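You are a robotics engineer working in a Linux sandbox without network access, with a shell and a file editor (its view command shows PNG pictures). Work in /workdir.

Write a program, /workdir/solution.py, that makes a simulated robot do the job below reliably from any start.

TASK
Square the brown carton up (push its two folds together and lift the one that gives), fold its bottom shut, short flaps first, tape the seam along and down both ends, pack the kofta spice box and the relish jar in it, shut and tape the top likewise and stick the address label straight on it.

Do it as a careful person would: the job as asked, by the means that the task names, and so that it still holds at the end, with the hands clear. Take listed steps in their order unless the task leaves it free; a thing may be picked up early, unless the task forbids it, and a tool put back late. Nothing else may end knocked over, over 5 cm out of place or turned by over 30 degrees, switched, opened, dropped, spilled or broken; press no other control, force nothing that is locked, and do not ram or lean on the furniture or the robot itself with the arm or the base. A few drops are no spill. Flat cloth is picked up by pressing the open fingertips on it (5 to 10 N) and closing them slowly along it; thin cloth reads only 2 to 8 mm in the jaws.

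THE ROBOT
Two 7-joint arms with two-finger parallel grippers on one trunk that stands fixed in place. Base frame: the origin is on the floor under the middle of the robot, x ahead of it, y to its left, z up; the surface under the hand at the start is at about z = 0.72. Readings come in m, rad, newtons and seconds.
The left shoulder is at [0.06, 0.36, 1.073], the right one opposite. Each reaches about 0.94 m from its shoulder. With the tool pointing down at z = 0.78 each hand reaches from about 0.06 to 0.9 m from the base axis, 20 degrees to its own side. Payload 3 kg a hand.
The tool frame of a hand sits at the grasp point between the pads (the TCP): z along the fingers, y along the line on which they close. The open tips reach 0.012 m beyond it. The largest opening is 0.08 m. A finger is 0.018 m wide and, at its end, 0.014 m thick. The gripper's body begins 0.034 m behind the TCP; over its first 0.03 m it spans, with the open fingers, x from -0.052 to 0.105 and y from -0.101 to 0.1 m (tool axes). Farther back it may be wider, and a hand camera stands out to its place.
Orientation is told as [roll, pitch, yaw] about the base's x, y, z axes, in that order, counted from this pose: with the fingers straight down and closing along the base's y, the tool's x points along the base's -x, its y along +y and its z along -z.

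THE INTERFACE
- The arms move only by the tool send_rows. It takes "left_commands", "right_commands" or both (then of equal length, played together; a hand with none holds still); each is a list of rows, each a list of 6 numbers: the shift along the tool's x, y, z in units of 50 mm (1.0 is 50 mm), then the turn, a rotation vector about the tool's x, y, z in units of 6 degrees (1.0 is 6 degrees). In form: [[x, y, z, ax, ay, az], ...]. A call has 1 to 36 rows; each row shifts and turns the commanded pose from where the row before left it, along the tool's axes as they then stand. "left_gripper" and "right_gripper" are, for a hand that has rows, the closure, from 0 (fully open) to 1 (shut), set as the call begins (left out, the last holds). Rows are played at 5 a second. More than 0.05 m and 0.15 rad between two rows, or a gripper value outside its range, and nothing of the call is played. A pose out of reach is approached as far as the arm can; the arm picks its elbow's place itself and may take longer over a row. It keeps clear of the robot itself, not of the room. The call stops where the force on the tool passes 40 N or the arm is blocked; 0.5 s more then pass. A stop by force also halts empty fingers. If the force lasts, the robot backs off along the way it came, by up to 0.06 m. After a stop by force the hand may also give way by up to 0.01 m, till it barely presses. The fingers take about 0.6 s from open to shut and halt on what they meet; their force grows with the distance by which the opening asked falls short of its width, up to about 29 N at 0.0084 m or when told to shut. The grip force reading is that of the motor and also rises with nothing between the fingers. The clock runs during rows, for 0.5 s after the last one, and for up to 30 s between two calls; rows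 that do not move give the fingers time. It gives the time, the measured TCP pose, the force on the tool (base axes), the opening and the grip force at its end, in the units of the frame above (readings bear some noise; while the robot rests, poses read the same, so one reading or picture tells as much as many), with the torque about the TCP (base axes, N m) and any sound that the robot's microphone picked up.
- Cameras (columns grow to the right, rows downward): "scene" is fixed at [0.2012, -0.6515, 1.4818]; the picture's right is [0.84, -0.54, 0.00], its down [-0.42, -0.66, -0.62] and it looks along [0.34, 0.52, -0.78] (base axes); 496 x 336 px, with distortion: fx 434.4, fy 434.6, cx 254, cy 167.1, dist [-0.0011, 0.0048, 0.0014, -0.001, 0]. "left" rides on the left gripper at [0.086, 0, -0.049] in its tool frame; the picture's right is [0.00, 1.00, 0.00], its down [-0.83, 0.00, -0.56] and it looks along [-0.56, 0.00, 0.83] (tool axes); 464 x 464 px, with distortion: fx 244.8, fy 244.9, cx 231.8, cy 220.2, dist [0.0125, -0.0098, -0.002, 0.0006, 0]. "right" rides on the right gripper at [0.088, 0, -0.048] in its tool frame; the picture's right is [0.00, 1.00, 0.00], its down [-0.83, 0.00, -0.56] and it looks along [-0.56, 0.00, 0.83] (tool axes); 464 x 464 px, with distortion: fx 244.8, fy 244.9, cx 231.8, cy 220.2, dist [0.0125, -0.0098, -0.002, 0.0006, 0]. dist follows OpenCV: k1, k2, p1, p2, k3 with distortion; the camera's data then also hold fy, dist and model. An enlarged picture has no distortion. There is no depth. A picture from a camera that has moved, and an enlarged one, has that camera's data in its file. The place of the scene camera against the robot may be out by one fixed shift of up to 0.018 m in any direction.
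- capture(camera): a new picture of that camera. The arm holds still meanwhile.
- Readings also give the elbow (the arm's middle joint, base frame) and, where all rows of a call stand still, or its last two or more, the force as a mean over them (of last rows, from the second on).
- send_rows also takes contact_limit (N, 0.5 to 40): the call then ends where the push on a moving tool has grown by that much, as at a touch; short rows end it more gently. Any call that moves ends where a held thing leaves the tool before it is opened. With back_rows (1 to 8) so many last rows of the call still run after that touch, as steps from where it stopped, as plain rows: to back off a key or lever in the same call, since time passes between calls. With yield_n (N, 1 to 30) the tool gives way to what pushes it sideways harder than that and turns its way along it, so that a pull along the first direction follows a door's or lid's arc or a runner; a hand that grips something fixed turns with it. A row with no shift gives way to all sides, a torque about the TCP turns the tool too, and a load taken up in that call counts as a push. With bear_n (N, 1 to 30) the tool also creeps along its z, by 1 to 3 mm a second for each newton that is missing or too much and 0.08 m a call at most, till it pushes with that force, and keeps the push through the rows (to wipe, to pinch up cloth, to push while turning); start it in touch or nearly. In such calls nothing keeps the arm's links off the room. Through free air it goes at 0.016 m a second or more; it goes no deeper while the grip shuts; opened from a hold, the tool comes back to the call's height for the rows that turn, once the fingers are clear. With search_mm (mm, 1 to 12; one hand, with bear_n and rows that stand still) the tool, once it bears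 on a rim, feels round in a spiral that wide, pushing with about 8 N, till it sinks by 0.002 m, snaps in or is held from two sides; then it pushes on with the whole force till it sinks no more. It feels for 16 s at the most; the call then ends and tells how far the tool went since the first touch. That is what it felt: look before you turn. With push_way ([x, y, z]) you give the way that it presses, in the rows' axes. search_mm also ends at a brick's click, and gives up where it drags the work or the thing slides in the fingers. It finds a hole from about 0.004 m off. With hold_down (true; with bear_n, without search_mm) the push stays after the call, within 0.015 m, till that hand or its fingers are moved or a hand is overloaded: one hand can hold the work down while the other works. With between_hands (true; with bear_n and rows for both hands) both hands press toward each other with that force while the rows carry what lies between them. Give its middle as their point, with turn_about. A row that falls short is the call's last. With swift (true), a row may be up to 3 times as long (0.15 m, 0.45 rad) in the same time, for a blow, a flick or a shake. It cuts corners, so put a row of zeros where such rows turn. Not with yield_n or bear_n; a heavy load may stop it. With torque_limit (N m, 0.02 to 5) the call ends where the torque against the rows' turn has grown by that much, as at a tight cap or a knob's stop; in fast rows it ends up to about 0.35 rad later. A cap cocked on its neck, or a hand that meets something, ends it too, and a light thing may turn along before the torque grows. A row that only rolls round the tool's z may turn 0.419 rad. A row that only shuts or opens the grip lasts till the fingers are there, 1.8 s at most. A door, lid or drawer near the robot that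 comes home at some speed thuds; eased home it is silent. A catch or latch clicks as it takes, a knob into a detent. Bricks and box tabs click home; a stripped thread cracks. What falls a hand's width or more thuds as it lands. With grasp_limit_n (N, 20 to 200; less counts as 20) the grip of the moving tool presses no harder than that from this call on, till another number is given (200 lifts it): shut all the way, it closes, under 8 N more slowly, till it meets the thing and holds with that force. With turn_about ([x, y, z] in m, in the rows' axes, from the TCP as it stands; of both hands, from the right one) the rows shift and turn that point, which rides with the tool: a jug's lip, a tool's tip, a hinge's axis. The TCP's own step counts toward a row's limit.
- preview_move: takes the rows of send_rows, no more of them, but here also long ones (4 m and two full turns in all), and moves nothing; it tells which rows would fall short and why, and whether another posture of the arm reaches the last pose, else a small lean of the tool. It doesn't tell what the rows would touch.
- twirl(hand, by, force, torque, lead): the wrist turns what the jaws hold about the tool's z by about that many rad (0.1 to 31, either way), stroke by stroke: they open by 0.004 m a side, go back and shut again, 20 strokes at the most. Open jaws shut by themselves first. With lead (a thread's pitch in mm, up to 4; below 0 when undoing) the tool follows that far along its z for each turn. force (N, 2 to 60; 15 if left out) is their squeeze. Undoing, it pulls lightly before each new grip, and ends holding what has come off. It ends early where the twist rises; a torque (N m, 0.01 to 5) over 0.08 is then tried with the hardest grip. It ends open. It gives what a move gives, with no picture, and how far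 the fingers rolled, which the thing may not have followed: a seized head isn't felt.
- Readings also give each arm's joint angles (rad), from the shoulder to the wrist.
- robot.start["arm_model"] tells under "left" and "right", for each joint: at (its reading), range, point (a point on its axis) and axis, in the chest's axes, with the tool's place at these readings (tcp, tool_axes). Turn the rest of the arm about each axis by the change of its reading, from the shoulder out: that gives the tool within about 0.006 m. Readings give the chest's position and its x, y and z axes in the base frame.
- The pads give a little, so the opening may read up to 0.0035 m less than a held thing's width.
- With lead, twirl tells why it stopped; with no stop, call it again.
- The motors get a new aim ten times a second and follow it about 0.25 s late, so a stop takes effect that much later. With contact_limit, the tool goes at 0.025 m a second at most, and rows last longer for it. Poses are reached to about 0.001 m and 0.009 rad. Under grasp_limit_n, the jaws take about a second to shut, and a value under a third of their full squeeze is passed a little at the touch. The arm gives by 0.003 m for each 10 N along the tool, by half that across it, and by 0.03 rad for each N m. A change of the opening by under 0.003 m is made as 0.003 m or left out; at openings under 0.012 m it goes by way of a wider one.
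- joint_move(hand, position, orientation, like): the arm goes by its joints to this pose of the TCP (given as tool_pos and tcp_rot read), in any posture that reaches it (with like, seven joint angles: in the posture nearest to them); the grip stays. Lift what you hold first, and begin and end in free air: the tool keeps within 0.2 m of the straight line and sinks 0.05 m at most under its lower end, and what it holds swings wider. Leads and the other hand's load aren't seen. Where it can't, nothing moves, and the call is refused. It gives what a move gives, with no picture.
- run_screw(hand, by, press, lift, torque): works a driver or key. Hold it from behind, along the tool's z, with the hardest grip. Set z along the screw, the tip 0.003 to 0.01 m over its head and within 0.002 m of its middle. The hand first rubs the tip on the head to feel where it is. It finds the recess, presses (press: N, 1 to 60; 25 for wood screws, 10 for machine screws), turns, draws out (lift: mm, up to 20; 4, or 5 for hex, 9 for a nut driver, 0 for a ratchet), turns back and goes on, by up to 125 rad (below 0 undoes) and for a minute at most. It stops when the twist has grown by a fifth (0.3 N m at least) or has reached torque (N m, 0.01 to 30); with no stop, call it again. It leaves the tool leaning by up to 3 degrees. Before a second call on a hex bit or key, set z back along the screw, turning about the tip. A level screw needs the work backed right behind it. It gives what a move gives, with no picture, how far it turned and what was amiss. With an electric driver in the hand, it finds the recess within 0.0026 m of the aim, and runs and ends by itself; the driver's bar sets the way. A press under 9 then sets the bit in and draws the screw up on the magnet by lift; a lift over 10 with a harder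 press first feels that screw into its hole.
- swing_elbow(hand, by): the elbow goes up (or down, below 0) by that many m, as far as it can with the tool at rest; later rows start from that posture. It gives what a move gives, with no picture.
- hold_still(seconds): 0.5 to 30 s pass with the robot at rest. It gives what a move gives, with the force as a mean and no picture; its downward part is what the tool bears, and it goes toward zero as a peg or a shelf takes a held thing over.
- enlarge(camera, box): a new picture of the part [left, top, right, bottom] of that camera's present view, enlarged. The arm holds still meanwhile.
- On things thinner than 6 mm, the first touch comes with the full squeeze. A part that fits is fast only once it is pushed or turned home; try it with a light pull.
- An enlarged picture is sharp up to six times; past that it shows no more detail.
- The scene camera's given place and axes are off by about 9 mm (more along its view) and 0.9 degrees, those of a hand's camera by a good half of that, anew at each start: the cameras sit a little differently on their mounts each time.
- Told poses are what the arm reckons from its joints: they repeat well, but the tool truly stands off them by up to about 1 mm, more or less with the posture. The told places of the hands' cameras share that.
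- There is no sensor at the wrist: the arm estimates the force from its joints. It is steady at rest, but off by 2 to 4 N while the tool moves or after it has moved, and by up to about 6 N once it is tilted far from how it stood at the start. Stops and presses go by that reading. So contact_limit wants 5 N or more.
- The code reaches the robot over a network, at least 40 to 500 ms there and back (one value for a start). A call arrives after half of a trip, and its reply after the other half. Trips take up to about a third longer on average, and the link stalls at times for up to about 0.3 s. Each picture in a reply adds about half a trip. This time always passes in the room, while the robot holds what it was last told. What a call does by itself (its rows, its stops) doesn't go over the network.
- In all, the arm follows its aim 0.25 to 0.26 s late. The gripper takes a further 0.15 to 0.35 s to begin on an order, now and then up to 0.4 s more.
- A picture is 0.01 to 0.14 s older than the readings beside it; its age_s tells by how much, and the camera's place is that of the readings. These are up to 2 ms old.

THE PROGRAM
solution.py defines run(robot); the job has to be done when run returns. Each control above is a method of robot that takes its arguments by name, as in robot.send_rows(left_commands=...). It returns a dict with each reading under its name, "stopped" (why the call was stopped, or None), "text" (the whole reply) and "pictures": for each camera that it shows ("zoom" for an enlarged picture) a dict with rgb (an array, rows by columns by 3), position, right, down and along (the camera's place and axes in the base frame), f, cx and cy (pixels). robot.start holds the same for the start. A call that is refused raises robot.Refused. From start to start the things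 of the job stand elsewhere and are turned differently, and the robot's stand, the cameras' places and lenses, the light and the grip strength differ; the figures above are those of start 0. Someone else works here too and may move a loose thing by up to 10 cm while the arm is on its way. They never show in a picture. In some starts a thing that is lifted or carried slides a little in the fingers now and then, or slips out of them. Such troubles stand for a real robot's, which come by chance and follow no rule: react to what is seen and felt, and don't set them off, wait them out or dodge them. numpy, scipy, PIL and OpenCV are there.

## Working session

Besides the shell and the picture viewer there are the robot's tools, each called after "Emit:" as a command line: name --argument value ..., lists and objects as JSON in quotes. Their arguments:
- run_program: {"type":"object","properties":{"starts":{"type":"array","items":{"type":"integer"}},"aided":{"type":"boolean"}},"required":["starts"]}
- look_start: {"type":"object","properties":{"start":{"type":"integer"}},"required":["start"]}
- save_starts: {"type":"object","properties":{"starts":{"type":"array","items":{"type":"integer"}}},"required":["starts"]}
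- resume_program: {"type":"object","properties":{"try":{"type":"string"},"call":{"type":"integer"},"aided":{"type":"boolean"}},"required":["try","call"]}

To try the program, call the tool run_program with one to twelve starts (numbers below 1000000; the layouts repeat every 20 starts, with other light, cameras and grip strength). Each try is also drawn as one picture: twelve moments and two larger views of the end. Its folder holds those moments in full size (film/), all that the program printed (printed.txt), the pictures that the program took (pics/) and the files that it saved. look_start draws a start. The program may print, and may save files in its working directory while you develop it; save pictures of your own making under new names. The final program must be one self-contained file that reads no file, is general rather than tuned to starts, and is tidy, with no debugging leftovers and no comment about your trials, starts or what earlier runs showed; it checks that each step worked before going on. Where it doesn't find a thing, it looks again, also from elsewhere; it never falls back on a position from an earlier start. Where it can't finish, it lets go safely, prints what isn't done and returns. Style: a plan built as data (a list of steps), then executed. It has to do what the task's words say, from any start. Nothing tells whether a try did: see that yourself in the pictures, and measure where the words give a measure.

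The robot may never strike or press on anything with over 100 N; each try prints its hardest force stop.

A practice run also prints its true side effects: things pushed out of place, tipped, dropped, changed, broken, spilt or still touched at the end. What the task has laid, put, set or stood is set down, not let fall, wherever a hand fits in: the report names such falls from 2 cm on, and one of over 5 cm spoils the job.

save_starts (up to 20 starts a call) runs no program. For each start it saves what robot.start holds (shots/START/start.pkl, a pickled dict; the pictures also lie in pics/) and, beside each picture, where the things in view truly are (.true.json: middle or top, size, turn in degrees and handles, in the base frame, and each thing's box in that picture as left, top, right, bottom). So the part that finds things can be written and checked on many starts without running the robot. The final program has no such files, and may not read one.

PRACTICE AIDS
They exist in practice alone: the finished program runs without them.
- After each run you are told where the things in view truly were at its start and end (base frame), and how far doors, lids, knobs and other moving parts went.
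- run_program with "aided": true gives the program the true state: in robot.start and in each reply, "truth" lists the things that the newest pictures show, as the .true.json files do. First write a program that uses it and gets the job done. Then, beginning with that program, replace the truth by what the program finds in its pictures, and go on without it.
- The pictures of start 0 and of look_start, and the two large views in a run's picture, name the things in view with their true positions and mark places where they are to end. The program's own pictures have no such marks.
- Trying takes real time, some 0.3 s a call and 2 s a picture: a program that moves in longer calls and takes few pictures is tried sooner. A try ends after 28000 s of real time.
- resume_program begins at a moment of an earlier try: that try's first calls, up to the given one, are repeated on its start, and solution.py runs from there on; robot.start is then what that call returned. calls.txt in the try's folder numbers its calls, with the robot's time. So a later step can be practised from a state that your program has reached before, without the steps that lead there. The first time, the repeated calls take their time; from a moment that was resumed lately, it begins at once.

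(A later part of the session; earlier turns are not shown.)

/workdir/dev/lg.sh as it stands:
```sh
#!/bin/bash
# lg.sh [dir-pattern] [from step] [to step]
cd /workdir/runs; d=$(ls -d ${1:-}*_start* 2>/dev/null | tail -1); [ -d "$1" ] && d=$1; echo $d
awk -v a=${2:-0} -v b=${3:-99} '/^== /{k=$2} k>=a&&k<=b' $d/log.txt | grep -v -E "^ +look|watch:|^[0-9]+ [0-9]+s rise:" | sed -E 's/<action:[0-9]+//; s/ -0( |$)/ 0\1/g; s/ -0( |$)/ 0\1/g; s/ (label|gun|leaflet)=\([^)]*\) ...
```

View /tmp/m.png

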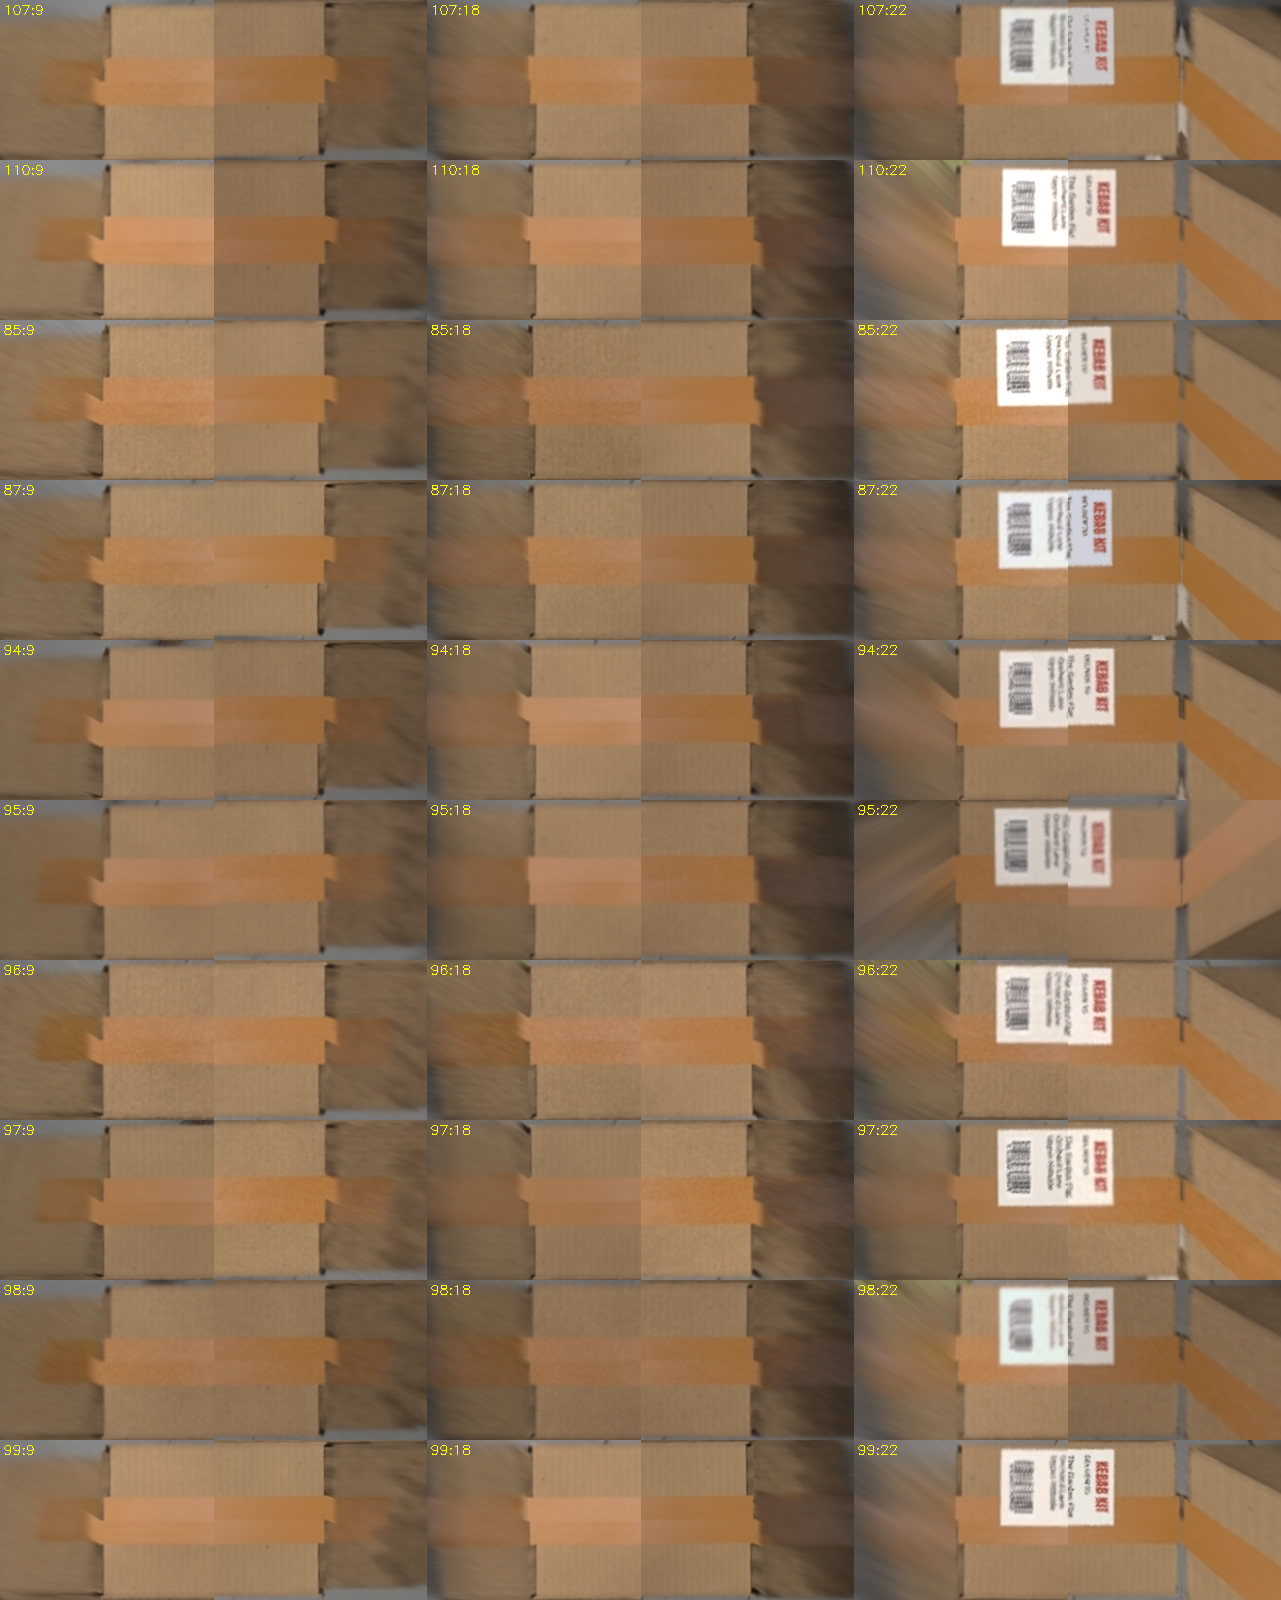

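```bash
cd /workdir/runs; for d in 101_start94 101_start99 101_start96 101_start85; do echo $d; grep -E "handle|^== (9|18)|TROUBLE" $d/log.txt | cut -c1-110; done; W=170 ../dev/lg.sh 101_start99 9 9 | head -24
```

```text
101_start94
== 9 tape the bottom (call 138)
   handle 249 434 grip 20.1 gun in hand -36.6 16.9 -2.9 tilt 0
   handle 107 402 grip 21.8 gun in hand -31.1 17.1 23.2 tilt 85
!! TROUBLE Trouble('the gun has slid in the fingers') 47
== 9 tape the bottom (call 171)
   handle 250 434 grip 20.4 gun in hand -35.8 18.2 -2.9 tilt 0
   handle 266 433 grip 21.1 gun in hand -34.1 17.9 -1.7 tilt 92
   handle 265 434 grip 20.9 gun in hand -33.9 17.3 -1.1 tilt 92
== 18 tape the top (call 326)
   handle 255 441 grip 21.1 gun in hand -39.9 17.6 -3.6 tilt 0
   handle 96 359 grip 20.6 gun in hand -45.0 18.2 18.9 tilt 81
!! TROUBLE Trouble('the gun has slid in the fingers') 47
== 18 tape the top (call 360)
   handle 244 435 grip 20.6 gun in hand -39.6 17.4 -2.0 tilt 0
   handle 266 433 grip 21.0 gun in hand -38.2 17.3 -0.3 tilt 92
   handle 265 433 grip 21.5 gun in hand -37.7 17.6 0.3 tilt 92
101_start99
== 9 tape the bottom (call 128)
   handle 181 410 grip 21.9 gun in hand -36.6 17.4 -3.6 tilt 0
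!! TROUBLE Trouble('stopped in row 6 (right hand): the held thing left the tool; the commanded pose is now the
== 9 tape the bottom (call 152)
   handle 183 407 grip 22.7 gun in hand -34.6 17.8 -3.4 tilt 0
   handle 187 407 grip 21.8 gun in hand -34.9 17.2 -2.8 tilt 91
   handle 188 407 grip 22.0 gun in hand -34.6 17.4 -2.5 tilt 91
== 18 tape the top (call 307)
   handle 177 403 grip 21.7 gun in hand -34.2 17.0 -2.7 tilt 0
   handle 182 403 grip 21.5 gun in hand -34.3 17.1 -2.0 tilt 91
   handle 183 403 grip 21.5 gun in hand -33.9 16.9 -2.6 tilt 91
101_start96
== 9 tape the bottom (call 143)
   handle 148 388 grip 32.6 gun in hand -34.4 17.6 -2.9 tilt 0
   handle 147 388 grip 31.7 gun in hand -34.2 17.3 -2.5 tilt 90
   handle 147 388 grip 31.8 gun in hand -33.7 17.2 -2.9 tilt 90
== 18 tape the top (call 302)
   handle 148 390 grip 32.0 gun in hand -35.7 17.1 -3.1 tilt 0
   handle 147 390 grip 31.9 gun in hand -34.8 17.8 -2.8 tilt 90
   handle 147 390 grip 31.5 gun in hand -35.6 17.8 -2.5 tilt 90
101_start85
== 9 tape the bottom (call 125)
   handle 184 401 grip 40.2 gun in hand -32.4 17.8 -3.0 tilt 0
   handle 183 401 grip 39.7 gun in hand -33.0 17.6 -2.5 tilt 90
   handle 183 401 grip 40.1 gun in hand -32.3 17.1 -3.4 tilt 90
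== 18 tape the top (call 283)
   handle 189 401 grip 39.8 gun in hand -32.1 17.0 -3.2 tilt 0
   handle 188 401 grip 40.6 gun in hand -31.7 16.8 -2.7 tilt 90
   handle 187 401 grip 39.6 gun in hand -31.4 17.0 -3.0 tilt 90
101_start99
== 9 tape the bottom (call 128)
129 305s park:1150 |L 400 249 1080 F -1 0 0 w79.4 e-3 |R 451 -520 1080 F 0 2 0 w80.0 e-1 | = 
130 306s take_posture:822<untwist:1157 |L 401 250 1080 F -1 1 0 w79.4 e-0 | = 
131 307s take_posture:822<untwist:1157 |R 450 -520 1080 F 0 2 -1 w80.0 e-1 | = 
132 312s tape_seam:1643 |L 419 -163 1074 F 0 2 0 w79.4 e10 |R 450 -520 1080 F 0 1 -1 w80.0 e-1 | = 
133 315s take:1343<tape_seam:1644 |R 542 -649 886 F 0 -1 -1 w56.0 e-0 | = 
   fit confirm:1196<take:1345 [ 0.5762 -0.6376 -8.0278] 0.62
135 317s take:1347<tape_seam:1644 |R 541 -650 806 F 0 0 0 w56.0 e-0 | = 
   fit confirm:1196<take:1345 [ 0.5742 -0.6361 -7.2466] 0.33
137 321s take:1347<tape_seam:1644 |R 538 -650 746 F 1 1 -1 w56.0 e-0 | = 
138 323s take:1351<tape_seam:1644 |R 538 -650 746 F 1 1 -1 w22.0 e-0 | =  inhand -37 17 -4 t0
   drift right -1.9 -0.4 -0.4 0.39
   handle 181 410 grip 21.9 gun in hand -36.6 17.4 -3.6 tilt 0
141 325s tape_seam:1650 |R 547 -592 803 F 0 0 -2 w0.0 e-1 | =  STOP stopped in row 6 (right hand): the held thing left the tool; the commanded pose is now the inhand -53 
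!! TROUBLE Trouble('stopped in row 6 (right hand): the held thing left the tool; the commanded pose is now the measured one') 780
142 328s release:1364<put_back:1910 |R 548 -592 803 F 0 0 -2 w55.8 e-1 | = 
144 335s park:1150<take_stock:1946 |L 398 250 1079 F -2 1 -1 w79.4 e-1 |R 451 -519 1080 F 1 0 0 w55.8 e2 | = 
145 336s take_posture:822<untwist:1157 |L 400 250 1080 F 0 2 -1 w79.4 e-0 | = 
146 337s take_posture:822<untwist:1157 |R 451 -520 1079 F 0 0 -1 w55.8 e-0 | = 
   drift left -1.7 -0.7 -0.7 0.09
150 348s seek:1187<take_stock:1950 |L 402 250 1080 F 0 1 0 w79.4 e-0 |R 426 -300 1095 F 1 0 0 w79.8 e-10 | = 
   cpu 5s  carton=(0.524,-0.190,20)[-1,1,-0] jar=(0.401,0.300,0)[-1,1] box=(0.464,0.146,152)[1,1,-0] sh 87 fl 54 82 44 85 | c 502 -117 846 y-160 t90 w88 b 88 89 44 52 t 0
== 9 tape the bottom (call 152)
```

```bash
cd /workdir/dev && ls && wc -l src/* && cat build.py && cat src/y_plan.py
```

```text
base.py
build.py
c2.py
coll.py
dry.py
e1.py
e10.py
e11.py
e12.py
e13.py
e14.py
e15.py
e16.py
e17.py
e18.py
e19.py
e2.py
e20.py
e21.py
e22.py
e23.py
e24.py
e25.py
e26.py
e27.py
e28.py
e29.py
e3.py
e30.py
e31.py
e32.py
e33.py
e34.py
e35.py
e36.py
e37.py
e38.py
e39.py
e4.py
e40.py
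e41.py
e42.py
e43.py
e44.py
e45.py
e46.py
e5.py
e6.py
e7.py
e8.py
e9.py
ed.py
ext.py
k1.py
k10.py
k11.py
k12.py
k13.py
k14.py
k2.py
k20.py
k3.py
k4.py
k5.py
k6.py
k7.py
k8.py
k9.py
kin.py
lay.py
lays.py
lg.sh
lib.py
mkx.sh
mont.py
o2.py
ortho.py
sm.py
spots.pkl
src
sub.py
t1.py
t2.py
t_ev.py
t_ev2.py
t_ev3.py
t_ev4.py
t_flap.py
t_grey.py
t_gun.py
t_h.py
t_h2.py
t_h3.py
t_jar.py
t_peel.py
t_spots.py
t_spots2.py
t_sq.py
t_stand.py
t_tape.py
t_tape2.py
t_true.py
t_white.py
tail.py
v1.py
v2.py
v3.py
v4.py
v5.py
v6.py
v7.py
v8.py
x1.py
x_head.py
  197 src/a_geom.py
  244 src/c_view.py
  251 src/d_things.py
  134 src/e_arms.py
  269 src/f_poses.py
  167 src/h_scene.py
  179 src/j_room.py
  133 src/k_erect.py
  149 src/m_close.py
  121 src/p_pack.py
  131 src/y_plan.py
 1975 total
"""build.py final | build.py [upto] [try step]"""
import sys,glob,pickle,base64,numpy as np
src=''.join(open(f).read().rstrip('\n')+'\n\n' for f in sorted(glob.glob('/workdir/dev/src/[a-y]_*.py'))).rstrip('\n')+'\n'
a=sys.argv[1:]
if a[:1]!=['final']:
    upto=int(a[0]) if a else 99; first=0; state=''; call=0
    if len(a)>1:
        first=int(a[-1]); call,st=pickle.load(open(f'/workdir/runs/{a[1]}/state{a[2]}.pkl','rb')); state=base64.b64encode(pickle.dumps(st)).decode()
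        print('resume',a[1],'call',call)
    m=pickle.load(open('/workdir/shots/1/start.pkl','rb'))['arm_model']
    jr={h:np.array(m[h]['range']).T.tolist() for h in ('left','right')}
    src+=f"\nUPTO={upto}; FIRST={first}; CALL0={call}; STATE={state!r}; SAVE_VIEWS=True; AIDED_LOOK=True; JOINT_RANGES={jr}\n"+open('/workdir/dev/tail.py').read()
    import os
    if os.path.exists('/workdir/dev/extra.py'): src+=open('/workdir/dev/extra.py').read()
compile(src,'solution.py','exec'); open('/workdir/solution.py','w').write(src); print(len(src.split('\n')),'lines')

# ---------------------------------------------------------------- the plan

class Step(NamedTuple):
    name: str
    action: Callable
    done: Callable          # tells from the latest pictures whether the step has worked
    back: int = 0           # how many earlier steps are checked again before another try
    tries: int = 3


def seen(what):
    return lambda job: what in job.seen_done


def at_spot(job, spot, shift, twist):
    return job.carton.distance(job.spots[spot]) < shift and abs(job.carton.yaw - job.spots[spot].yaw) < twist


def folded(flaps, least=-90, most=135):
    return lambda job: all(least < job.flaps[which] < most for which in flaps)


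def ready_to_shut(job):
    return folded(LONG, -25)(job) and (folded(SHORT, 45)(job) or job.flaps[list(LONG)].max() > 25)


PLAN = [
    Step("look over the table", survey, seen("survey")),
    Step("make room", clear_room, room_is_clear, tries=6),
    Step("lay the flat carton clear", slide_flat, lambda job: job.shear > 6 or at_spot(job, "square", 0.008, 4), 1, 5),
    Step("square the carton up", square_up, lambda job: job.shear > 60, 2, 4),
    Step("stand it bottom up", stand_up, lambda job: job.rim, 1),
    Step("true its corners", true_up, lambda job: job.shear > 88.5, tries=6),
    Step("fold the bottom's short flaps", fold_short_flaps_together, folded(SHORT, 50), 1, 4),
    Step("turn it for taping", turn_to_work, lambda job: at_spot(job, "work", 0.015, 6) or folded(LONG, 20)(job)),
    Step("fold the bottom's long flaps", fold_long_flaps, folded(LONG, 25), 1),
    Step("tape the bottom", tape_seam, seen(RIM_INVERTED), tries=7),
    Step("turn it upright", turn_over, lambda job: job.rim == RIM_UPRIGHT),
    Step("spread the top open", splay_long_flaps, folded(LONG, most=-42)),
    Step("pack the spice box", partial(pack, name="box", side=1), seen("box"), tries=5),
    Step("pack the relish jar", partial(pack, name="jar", side=-1), seen("jar"), tries=5),
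    Step("fold the top's far short flap", partial(fold_short_flap, hand="right", which=FAR_END), folded([FAR_END], 50)),
    Step("fold the top's near short flap", partial(fold_short_flap, hand="left", which=NEAR_END), folded([NEAR_END], 50)),
    Step("raise the top's long flaps", raise_long_flaps, ready_to_shut, 5),
    Step("fold the top's long flaps", fold_long_flaps, folded(LONG, 25), 1),
    Step("tape the top", tape_seam, seen(RIM_UPRIGHT), tries=7),
    Step("make room for labelling", push_aside, lambda job: max(labelling_shift(job)) < 0.015),
    Step("peel the label off", peel_label, lambda job: job.label_in_hand, tries=4),
    Step("lay the label on the lid", lay_label, lambda job: not job.label_in_hand, tries=2),
    Step("press the label on", press_label, seen("label"), tries=2),
]


def put_back(job):
    """Sets down what is still held, where it was to go."""
    arms, (name, hand, rest) = job.arms, job.held
    if not still_held(job):
        release(job)
    elif name == "gun" and np.linalg.norm(arms.aim[hand].p - rest.p) > 0.02:
        lay_gun_back(job, spare=0.09)
    else:
        if arms.aim[hand].p[2] > rest.p[2] + 0.05:
            arms.rise(hand, height=0.98)
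            arms.fly(hand, rest.at_height(0.98), step=0.035, spin=6)
        set_down(job, rest)


def let_go(job):
    """Empties the hands, at worst right where they are, and takes them up."""
    arms = job.arms
    for _ in range(3):
        with suppress(Trouble):
            if job.held:
                put_back(job)
    if job.held:
        _, hand, rest = job.held
        with suppress(Trouble):
            arms.go(hand, arms.aim[hand].at_height(rest.p[2]), contact_limit=8)
        release(job)
    for hand in HANDS:
        with suppress(Trouble):
            arms.rise(hand)
    for hand in HANDS:
        with suppress(Trouble):
            if arms.aim[hand].p[2] < 1.0:                 # it couldn't go straight up
                arms.go(hand, arms.aim[hand].moved(heading(yaw_of(PARK[hand].p - arms.aim[hand].p)) * 0.05))
                arms.rise(hand)


def take_stock(job):
    """Lets go, and looks where the carton is now, and whatever else has been in the hands."""
    let_go(job)
    if "survey" in job.seen_done:
        job.park()
        job.find_carton()
        for name in set(job.places) - set(job.shapes) - job.seen_done:
            if job.inside is None or name == "gun" or not now_inside(job, name):
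                job.seek(name)


def perform(job, step):
    try:
        if max(map(job.arms.twist, HANDS)) > 25:
            job.park()
        step.action(job)
    except Trouble as trouble:
        print(f"Trouble on trying to {step.name}: {trouble}")
        try:
            take_stock(job)
        except Trouble:
            take_stock(job)


def run(robot):
    job, number, tried = Job(robot), 0, Counter()
    try:
        while number < len(PLAN):
            step = PLAN[number]
            if step.done(job):
                number += 1
                continue
            tried[number] += 1
            require(tried[number] <= step.tries, "it doesn't work")
            perform(job, step)
            if not step.done(job):
                number -= step.back
        print("The carton is packed, taped and labelled.")
    except Trouble as trouble:
        let_go(job)
        print(f"Stopped, as {trouble}. Not done:", "; ".join(step.name for step in PLAN[number:]))
```

```bash
cd /workdir/dev && cat src/a_geom.py src/c_view.py
```

```text
"""Erect a flat carton, tape its bottom, pack it, tape its top and label it, with two arms.

The hand cameras find everything; the job is the list PLAN at the end of this file.
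Lengths are in metres, angles in degrees, all in the base frame.
"""
from collections import Counter
from contextlib import suppress
from functools import lru_cache, partial
from itertools import product
from typing import Callable, NamedTuple

import cv2
import numpy as np
from scipy.ndimage import gaussian_filter1d, map_coordinates
from scipy.optimize import least_squares
from scipy.spatial.transform import Rotation

# ---------------------------------------------------------------- dimensions

TABLE = 0.72
LENGTH, WIDTH, HEIGHT, FLAP, CARD = 0.22, 0.15, 0.101, 0.076, 0.0035   # carton, inside
SIDE, END = WIDTH / 2 + CARD, LENGTH / 2 + CARD          # outer faces, from the middle
SIDE_HINGE, END_HINGE = SIDE - CARD / 2, END - CARD / 2
FLUTE_PITCH = 0.017
SHORT_DROP = 0.004                                       # short flaps hinge lower than long ones
RIM_INVERTED = TABLE + FLAP + HEIGHT                     # upper hinges when it stands on its flaps
RIM_UPRIGHT = TABLE + HEIGHT + 0.0015
LID = RIM_UPRIGHT + CARD / 2
FLOOR = 0.0045                                           # the long flaps, between the short ones
JAR_RADIUS, JAR_HEIGHT = 0.026, 0.064
BOX_SIZE = np.array([0.085, 0.045, 0.040])
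THICKNESS = {"jar": 2 * JAR_RADIUS, "box": BOX_SIZE[1], "gun": 0.0225, "carton": CARD}     # between the jaws
OPENING = {"jar": 0.072, "box": 0.063, "gun": 0.056, "carton": 0.032}
LABEL_LENGTH, LABEL_WIDTH, LABEL_Z = 0.114, 0.076, TABLE + 0.075
LABEL_ACROSS = 0.034                                     # its place on the lid, as on the leaflet
TIP = 0.012                                              # fingertips beyond the TCP
SHOULDER = {"left": np.array([0.06, 0.36, 1.073]), "right": np.array([0.06, -0.36, 1.073])}
HANDS = ("left", "right")


class Trouble(Exception):
    """Something did not go as planned."""


def require(condition, complaint):
    if not condition:
        raise Trouble(complaint)


# ---------------------------------------------------------------- geometry

X, Y, Z = np.eye(3)
FINGERS_DOWN = np.diag([-1.0, 1.0, -1.0])


def vec(*values):
    return np.array(values, float)


def unit(v):
    return v / np.linalg.norm(v)


def sin(angle):
    return np.sin(np.radians(angle))


def cos(angle):
    return np.cos(np.radians(angle))


def turn(axis, angle):
    return Rotation.from_rotvec(unit(axis) * np.radians(angle)).as_matrix()


def heading(yaw):
    return vec(cos(yaw), sin(yaw), 0)


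def yaw_of(way):
    return np.degrees(np.arctan2(way[1], way[0]))


def wrap(angle, period=360):
    return (angle + period / 2) % period - period / 2


class Pose(NamedTuple):
    """Place and axes of a tool."""
    p: np.ndarray
    R: np.ndarray

    @property
    def wrist(self):
        return self.p - self.R[:, 2] * 0.21

    def moved(self, shift):
        return Pose(self.p + shift, self.R)

    def raised(self, rise):
        return self.moved(Z * rise)

    def unlikeness(self, other):
        return np.abs(other.R - self.R).sum() + 10 * np.linalg.norm(other.p - self.p)

    def at_height(self, z):
        return self.raised(z - self.p[2])


class Place(NamedTuple):
    """Where a thing stands on the table; `along` is its long axis."""
    x: float
    y: float
    yaw: float = 0.0

    @property
    def along(self):
        return heading(self.yaw)

    @property
    def across(self):
        return heading(self.yaw + 90)

    @property
    def axes(self):
        return np.column_stack([self.along, self.across, Z])

    def at(self, along=0.0, across=0.0, z=TABLE):
        return vec(self.x, self.y, z) + self.along * along + self.across * across

    def shifted(self, along, across=0.0, yaw=0.0):
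        return Place(*self.at(along, across)[:2], self.yaw + yaw)

    def distance(self, other):
        return np.hypot(self.x - other.x, self.y - other.y)


def hand_axes(camera_way, lean_way=None, lean=0.0):
    """Tool axes: fingers down and the camera towards camera_way, then leaned towards lean_way."""
    upright = np.column_stack([camera_way, np.cross(-Z, camera_way), -Z])
    return turn(np.cross(Z, camera_way if lean_way is None else lean_way), lean) @ upright


def tip_at(point, R):
    """The pose that has the middle of the fingertips' end face at the point."""
    return Pose(point - R[:, 2] * TIP, R)


def touching(point, normal, R):
    """The pose in which the leading edge of the shut fingertips touches a surface at the point."""
    lead = np.clip(8 * (R.T @ -normal)[:2], -1, 1) * (0.009, 0.014)
    return Pose(point - R @ vec(*lead, TIP), R)


def flap_ways(out, angle):
    """Direction from the hinge to the edge, and the outer normal, of a flap folded in by the angle."""
    return Z * cos(angle) - out * sin(angle), out * cos(angle) + Z * sin(angle)


class Block(NamedTuple):
    """A box in space."""
    centre: np.ndarray
    axes: np.ndarray
    half: np.ndarray

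    @classmethod
    def spanning(cls, origin, axes, *ranges):
        low, high = np.array(ranges, float).T
        return cls(origin + axes @ (low + high) / 2, axes, (high - low) / 2)

    @classmethod
    def standing(cls, place, *ranges):
        return cls.spanning(place.at(), place.axes, *ranges)

    def distance(self, points):
        beyond = np.abs((points - self.centre) @ self.axes) - self.half
        return np.linalg.norm(np.maximum(beyond, 0), axis=-1) + np.minimum(beyond.max(-1), 0)

    def points(self, spacing=0.016):
        lines = [np.linspace(-h, h, int(np.ceil(2 * h / spacing)) + 1) for h in self.half]
        grid = np.stack(np.meshgrid(*lines), -1).reshape(-1, 3)
        return self.centre + grid[np.isclose(np.abs(grid), self.half).any(1)] @ self.axes.T

    def faces(self):
        u, v, w = (self.axes * self.half).T
        return [quad(self.centre + s * c - a - b, 2 * a, 2 * b)
                for a, b, c in ((u, v, w), (v, w, u), (w, u, v)) for s in (-1, 1)]


def quad(corner, one, other):
    return np.array([corner, corner + one, corner + one + other, corner + other])


def disc(centre, radius, corners=20):
    angles = np.arange(corners) * 360 / corners
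    return centre + radius * np.column_stack([cos(angles), sin(angles), 0 * angles])


# ---------------------------------------------------------------- pictures

class View:
    """An undistorted hand-camera picture, with colours relative to the table's grey."""

    def __init__(self, picture, mount, grey=None):
        self.focal = vec(picture["f"], picture.get("fy", picture["f"]))
        self.middle = vec(picture["cx"], picture["cy"])
        lens = np.array([[self.focal[0], 0, self.middle[0]], [0, self.focal[1], self.middle[1]], [0, 0, 1]])
        rgb = cv2.undistort(np.ascontiguousarray(picture["rgb"]), lens, np.asarray(picture.get("dist", np.zeros(5))))
        self.size = vec(*rgb.shape[1::-1])
        self.told_place = np.asarray(picture["position"], float)
        self.told_axes = np.column_stack([picture["right"], picture["down"], picture["along"]])
        self.mount = mount
        self.grey = self.commonest_grey(rgb) if grey is None else grey
        self.rgb = rgb.astype(np.float32) / self.grey.astype(np.float32)
        r, g, b = np.moveaxis(cv2.GaussianBlur(self.rgb, (0, 0), 0.9) + 0.02, -1, 0)
        self.redness, self.yellowness, self.light = np.log(r / g), np.log(g / b), (r + g + b) / 3
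        self.free = np.ones(r.shape, bool)          # not hidden by the hand or anything in it

    def commonest_grey(self, rgb):
        """The commonest weak colour of middling brightness within the arms' reach on the table's level."""
        area = self.silhouette([quad(vec(0.33, -0.7, TABLE), X * 0.42, Y * 1.08)])
        pixels = cv2.blur(rgb, (5, 5))[::5, ::5][area[::5, ::5]].astype(float) + 1
        pixels = pixels[(np.ptp(pixels, axis=1) < 0.26 * pixels.max(1)) & (np.abs(pixels.mean(1) - 130) < 75)]
        tints = np.log(pixels) @ np.array([[1, 0, 0.05], [-1, 1, 0.05], [0, -1, 0.05]])
        alike = np.abs(tints[:, None] - tints[::10]).max(2) < 0.04
        return np.median(pixels[alike[:, alike.sum(0).argmax()]], axis=0)

    def camera(self, mount=None):
        mount = self.mount if mount is None else mount
        return self.told_place + self.told_axes @ mount[:3], self.told_axes @ Rotation.from_rotvec(mount[3:]).as_matrix()

    def project(self, points, mount=None):
        place, axes = self.camera(mount)
        local = (points - place) @ axes
        return self.middle + self.focal * local[..., :2] / np.maximum(local[..., 2:], 0.01)

    def silhouette(self, faces, grow=0):
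        mask = np.zeros(self.size[::-1].astype(int), np.uint8)
        for face in faces:
            if ((face - self.told_place) @ self.told_axes[:, 2]).min() > 0.015:
                cv2.fillConvexPoly(mask, np.rint(self.project(face) * 16).astype(np.int32), 1, shift=4)
        if grow:
            mask = (cv2.dilate if grow > 0 else cv2.erode)(mask, np.ones((2 * abs(grow) + 1,) * 2, np.uint8))
        return mask > 0

    def hide(self, blocks):
        self.free &= ~self.silhouette([face for block in blocks for face in block.faces()], 3)

    def sample(self, image, points):
        """The image's values at points in space; NaN where the view doesn't show them."""
        pixels = np.clip(self.project(points), -9, 9999).astype(np.float32)
        shown = np.where(self.free, image, np.nan).astype(np.float32)
        return cv2.remap(shown, pixels[..., 0], pixels[..., 1], cv2.INTER_LINEAR, borderValue=np.nan)

    def share(self, mask, faces):
        """The part of the faces' picture that the mask covers."""
        region = self.silhouette(faces) & self.free
        return mask[region].mean() if region.sum() > 12 else np.nan

    @property
    def neutral(self):
        return (np.abs(self.redness) < 0.08) & (np.abs(self.yellowness) < 0.11)

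    @property
    def table(self):
        return self.neutral & (self.light > 0.6) & (self.light < 1.3)

    @property
    def card(self):
        return (self.redness > 0.11) & (self.redness < 0.31) & (self.yellowness > 0.14) & (self.yellowness < 0.46)

    @property
    def brown(self):
        return (self.redness > 0.1) & (self.redness < 0.65) & (self.yellowness > 0.12)

    @property
    def yellow(self):
        glare = (self.light > 1.4) & (self.yellowness > 0.33)
        return (self.redness > -0.05) & (self.redness < 0.55) & ((self.yellowness > 0.56) & (self.light > 0.75) | glare)

    @property
    def red(self):
        return (self.redness > 0.42) & (self.yellowness < 0.45 * self.redness)

    @property
    def white(self):
        return (self.light > 1.5) & (np.abs(self.redness) < 0.15) & (np.abs(self.yellowness) < 0.2)

    @property
    def pale(self):
        return (self.light > 1.22) & (np.abs(self.redness) < 0.13) & (np.abs(self.yellowness) < 0.22)

    @property
    def warm(self):
        return (self.redness > 0.09) & (self.redness + self.yellowness > 0.18)

    @property
    def level(self):
        return np.log(self.rgb[..., 0] + 0.05)

    @property
    def ribbed(self):
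        """How much the picture looks like the cut edge of corrugated card."""
        detail = np.abs(cv2.GaussianBlur(self.level, (0, 0), 0.7) - cv2.GaussianBlur(self.level, (0, 0), 2.5))
        return np.clip(cv2.GaussianBlur(detail * self.brown, (0, 0), 1.5) / 0.12, 0, 1)

    @property
    def warmth(self):
        return self.rgb[..., 0] - self.rgb[..., 2]


class Outline(NamedTuple):
    """How a thing stands out: its faces from its parameters, and (signal, inside, outside) from a view."""
    faces: Callable
    contrast: Callable


class EdgeMatch:
    """Points on an outline's silhouette, each paired with the nearest fitting edge in one view."""

    def __init__(self, view, outline, values, reach):
        self.view, self.outline = view, outline
        faces = outline.faces(values)
        covered = view.silhouette(faces)
        ends, parts, normals, first = [], [], [], 0
        for face in faces:
            corners = view.project(face)
            for k, corner in enumerate(corners):
                step = corners[(k + 1) % len(face)] - corner
                length = np.linalg.norm(step)
                if 1.5 < length < 1500:
                    normal = vec(step[1], -step[0]) / length
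                    normal *= np.sign(normal @ (corner - corners.mean(0)))
                    count = max(1, int(length / 5))
                    parts += list((np.arange(count) + 0.5) / count)
                    ends += [(first + k, first + (k + 1) % len(face))] * count
                    normals += [normal] * count
            first += len(face)
        self.ends, self.parts = np.array(ends, int).reshape(-1, 2), np.array(parts)[:, None]
        self.normals = np.array(normals).reshape(-1, 2)
        self.targets = view.project(self.points(faces))
        self.keep((self.targets > 4).all(1) & (self.targets < view.size - 5).all(1))
        self.keep(~self.look(covered, vec(1.8))[:, 0] & ~self.look(covered, vec(4))[:, 0]
                  & self.look(view.free, vec(-3, 3)).all(1))
        self.expected = len(self.parts)

        signal, inside, outside = outline.contrast(view)
        steps = np.arange(-reach - 1, reach + 1.1, 0.5)
        fall = -gaussian_filter1d(self.look(signal, steps), 1.6, axis=1, order=1, mode="nearest")
        fits = self.look(inside & view.free, steps - 2.5) & self.look(outside & view.free, steps + 2.5)
        fits &= (fall > np.roll(fall, 1, 1)) & (fall >= np.roll(fall, -1, 1)) & (np.abs(steps) <= reach) & (fall > 0.008)
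        best = np.clip(np.argmax(fits * fall / (1 + np.abs(steps) / reach), axis=1), 1, len(steps) - 2)
        before, peak, after = (fall[np.arange(len(best)), best + k] for k in (-1, 0, 1))
        offsets = steps[best] + 0.25 * (after - before) / np.maximum(2 * peak - before - after, 1e-9)
        self.targets = self.targets + self.normals * offsets[:, None]
        self.keep(fits.any(1))

    def keep(self, chosen):
        self.ends, self.parts, self.normals, self.targets = (
            a[chosen] for a in (self.ends, self.parts, self.normals, self.targets))

    def look(self, image, steps):
        pixels = self.targets[:, None] + self.normals[:, None] * steps[None, :, None]
        return map_coordinates(image, [pixels[..., 1], pixels[..., 0]], order=int(image.dtype != bool), mode="nearest")

    def points(self, faces):
        corners = np.concatenate(faces)
        return corners[self.ends[:, 0]] * (1 - self.parts) + corners[self.ends[:, 1]] * self.parts

    def misses(self, faces, mount=None):
        return ((self.view.project(self.points(faces), mount) - self.targets) * self.normals).sum(1)


def fit_outline(views, outline, guess, spread, reaches=(12, 7, 4, 2.5, 2.5)):
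    """Parameters that lay the outline on the views' edges, and the part of it that found its edge."""
    guess, spread = np.asarray(guess, float), np.asarray(spread, float)
    steps = np.zeros(len(guess))
    for reach in reaches:
        matches = [EdgeMatch(view, outline, guess + steps * spread, reach) for view in views]

        def misses(s):
            faces = outline.faces(guess + s * spread)
            return np.concatenate([match.misses(faces) for match in matches] + [s])
        result = least_squares(misses, steps, loss="cauchy", f_scale=reach / 4, max_nfev=8)
        steps = result.x
    found = (np.abs(result.fun[:-len(steps)]) < 1.2).sum()
    return guess + steps * spread, found / max(20, sum(match.expected for match in matches))


def fit_mount(views, things):
    """The camera's offset on its mount (shift, turn) that makes its views of the things agree."""
    spread = np.concatenate([vec(0.005, 0.005, 0.005, 0.008, 0.008, 0.008)] + [vec(0.05, 0.05, 20)] * len(things))
    guess = np.concatenate([views[0].mount] + [place for _, place in things])
    steps = np.zeros(len(guess))
    for reach in (12, 8, 5, 3, 2.5):
        values = guess + steps * spread
        for view in views:
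            view.mount = values[:6]
        matches = [[EdgeMatch(view, outline, place, reach) for view in views]
                   for (outline, _), place in zip(things, values[6:].reshape(-1, 3))]

        def misses(s):
            trial = guess + s * spread
            shapes = [outline.faces(place) for (outline, _), place in zip(things, trial[6:].reshape(-1, 3))]
            return np.concatenate([m.misses(faces, trial[:6]) for row, faces in zip(matches, shapes) for m in row] + [s])
        steps = least_squares(misses, steps, loss="cauchy", f_scale=reach / 4, max_nfev=8).x
    for view in views:
        view.mount = (guess + steps * spread)[:6]
    return views[0].mount


class Chart:
    """A grid over a level area, to lay views on."""

    def __init__(self, xs, ys, cell):
        self.cell = cell
        self.grid = np.stack(np.meshgrid(np.arange(*xs, cell), np.arange(*ys, cell), [0.0], indexing="ij"), -1)[:, :, 0]

    def mean(self, views, colour, z):
        """How much of the colour the views show on the level z; NaN where none shows it."""
        layers = np.array([view.sample(colour(view), self.grid + Z * z) for view in views])
        count = np.isfinite(layers).sum(0)
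        return np.where(count > 0, np.nansum(layers, 0) / np.maximum(count, 1), np.nan)

    def best_place(self, chart, faces, yaws, rim=0.008):
        """The place where the flat shape is best filled and least surrounded by the charted colour."""
        half = int((max(np.abs(face[:, :2]).max() for face in faces(Place(0, 0))) * 1.5 + rim) / self.cell)
        chart = np.nan_to_num(chart.astype(np.float32), nan=0.25)
        best = (-np.inf, None)
        for yaw in yaws:
            shape = np.zeros((2 * half + 1,) * 2, np.uint8)
            for face in faces(Place(0, 0, yaw)):
                cv2.fillConvexPoly(shape, np.rint((face[:, 1::-1] / self.cell + half) * 16).astype(np.int32), 1, shift=4)
            ring = cv2.dilate(shape, np.ones((3, 3), np.uint8), iterations=int(np.ceil(rim / self.cell))) - shape
            score = cv2.filter2D(chart, -1, (shape / shape.sum() - 0.7 * ring / ring.sum()).astype(np.float32),
                                 borderType=cv2.BORDER_REPLICATE)
            top = np.unravel_index(score.argmax(), score.shape)
            if score[top] > best[0]:
                best = (score[top], Place(*self.grid[top][:2], yaw))
        return best[1], best[0]
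```

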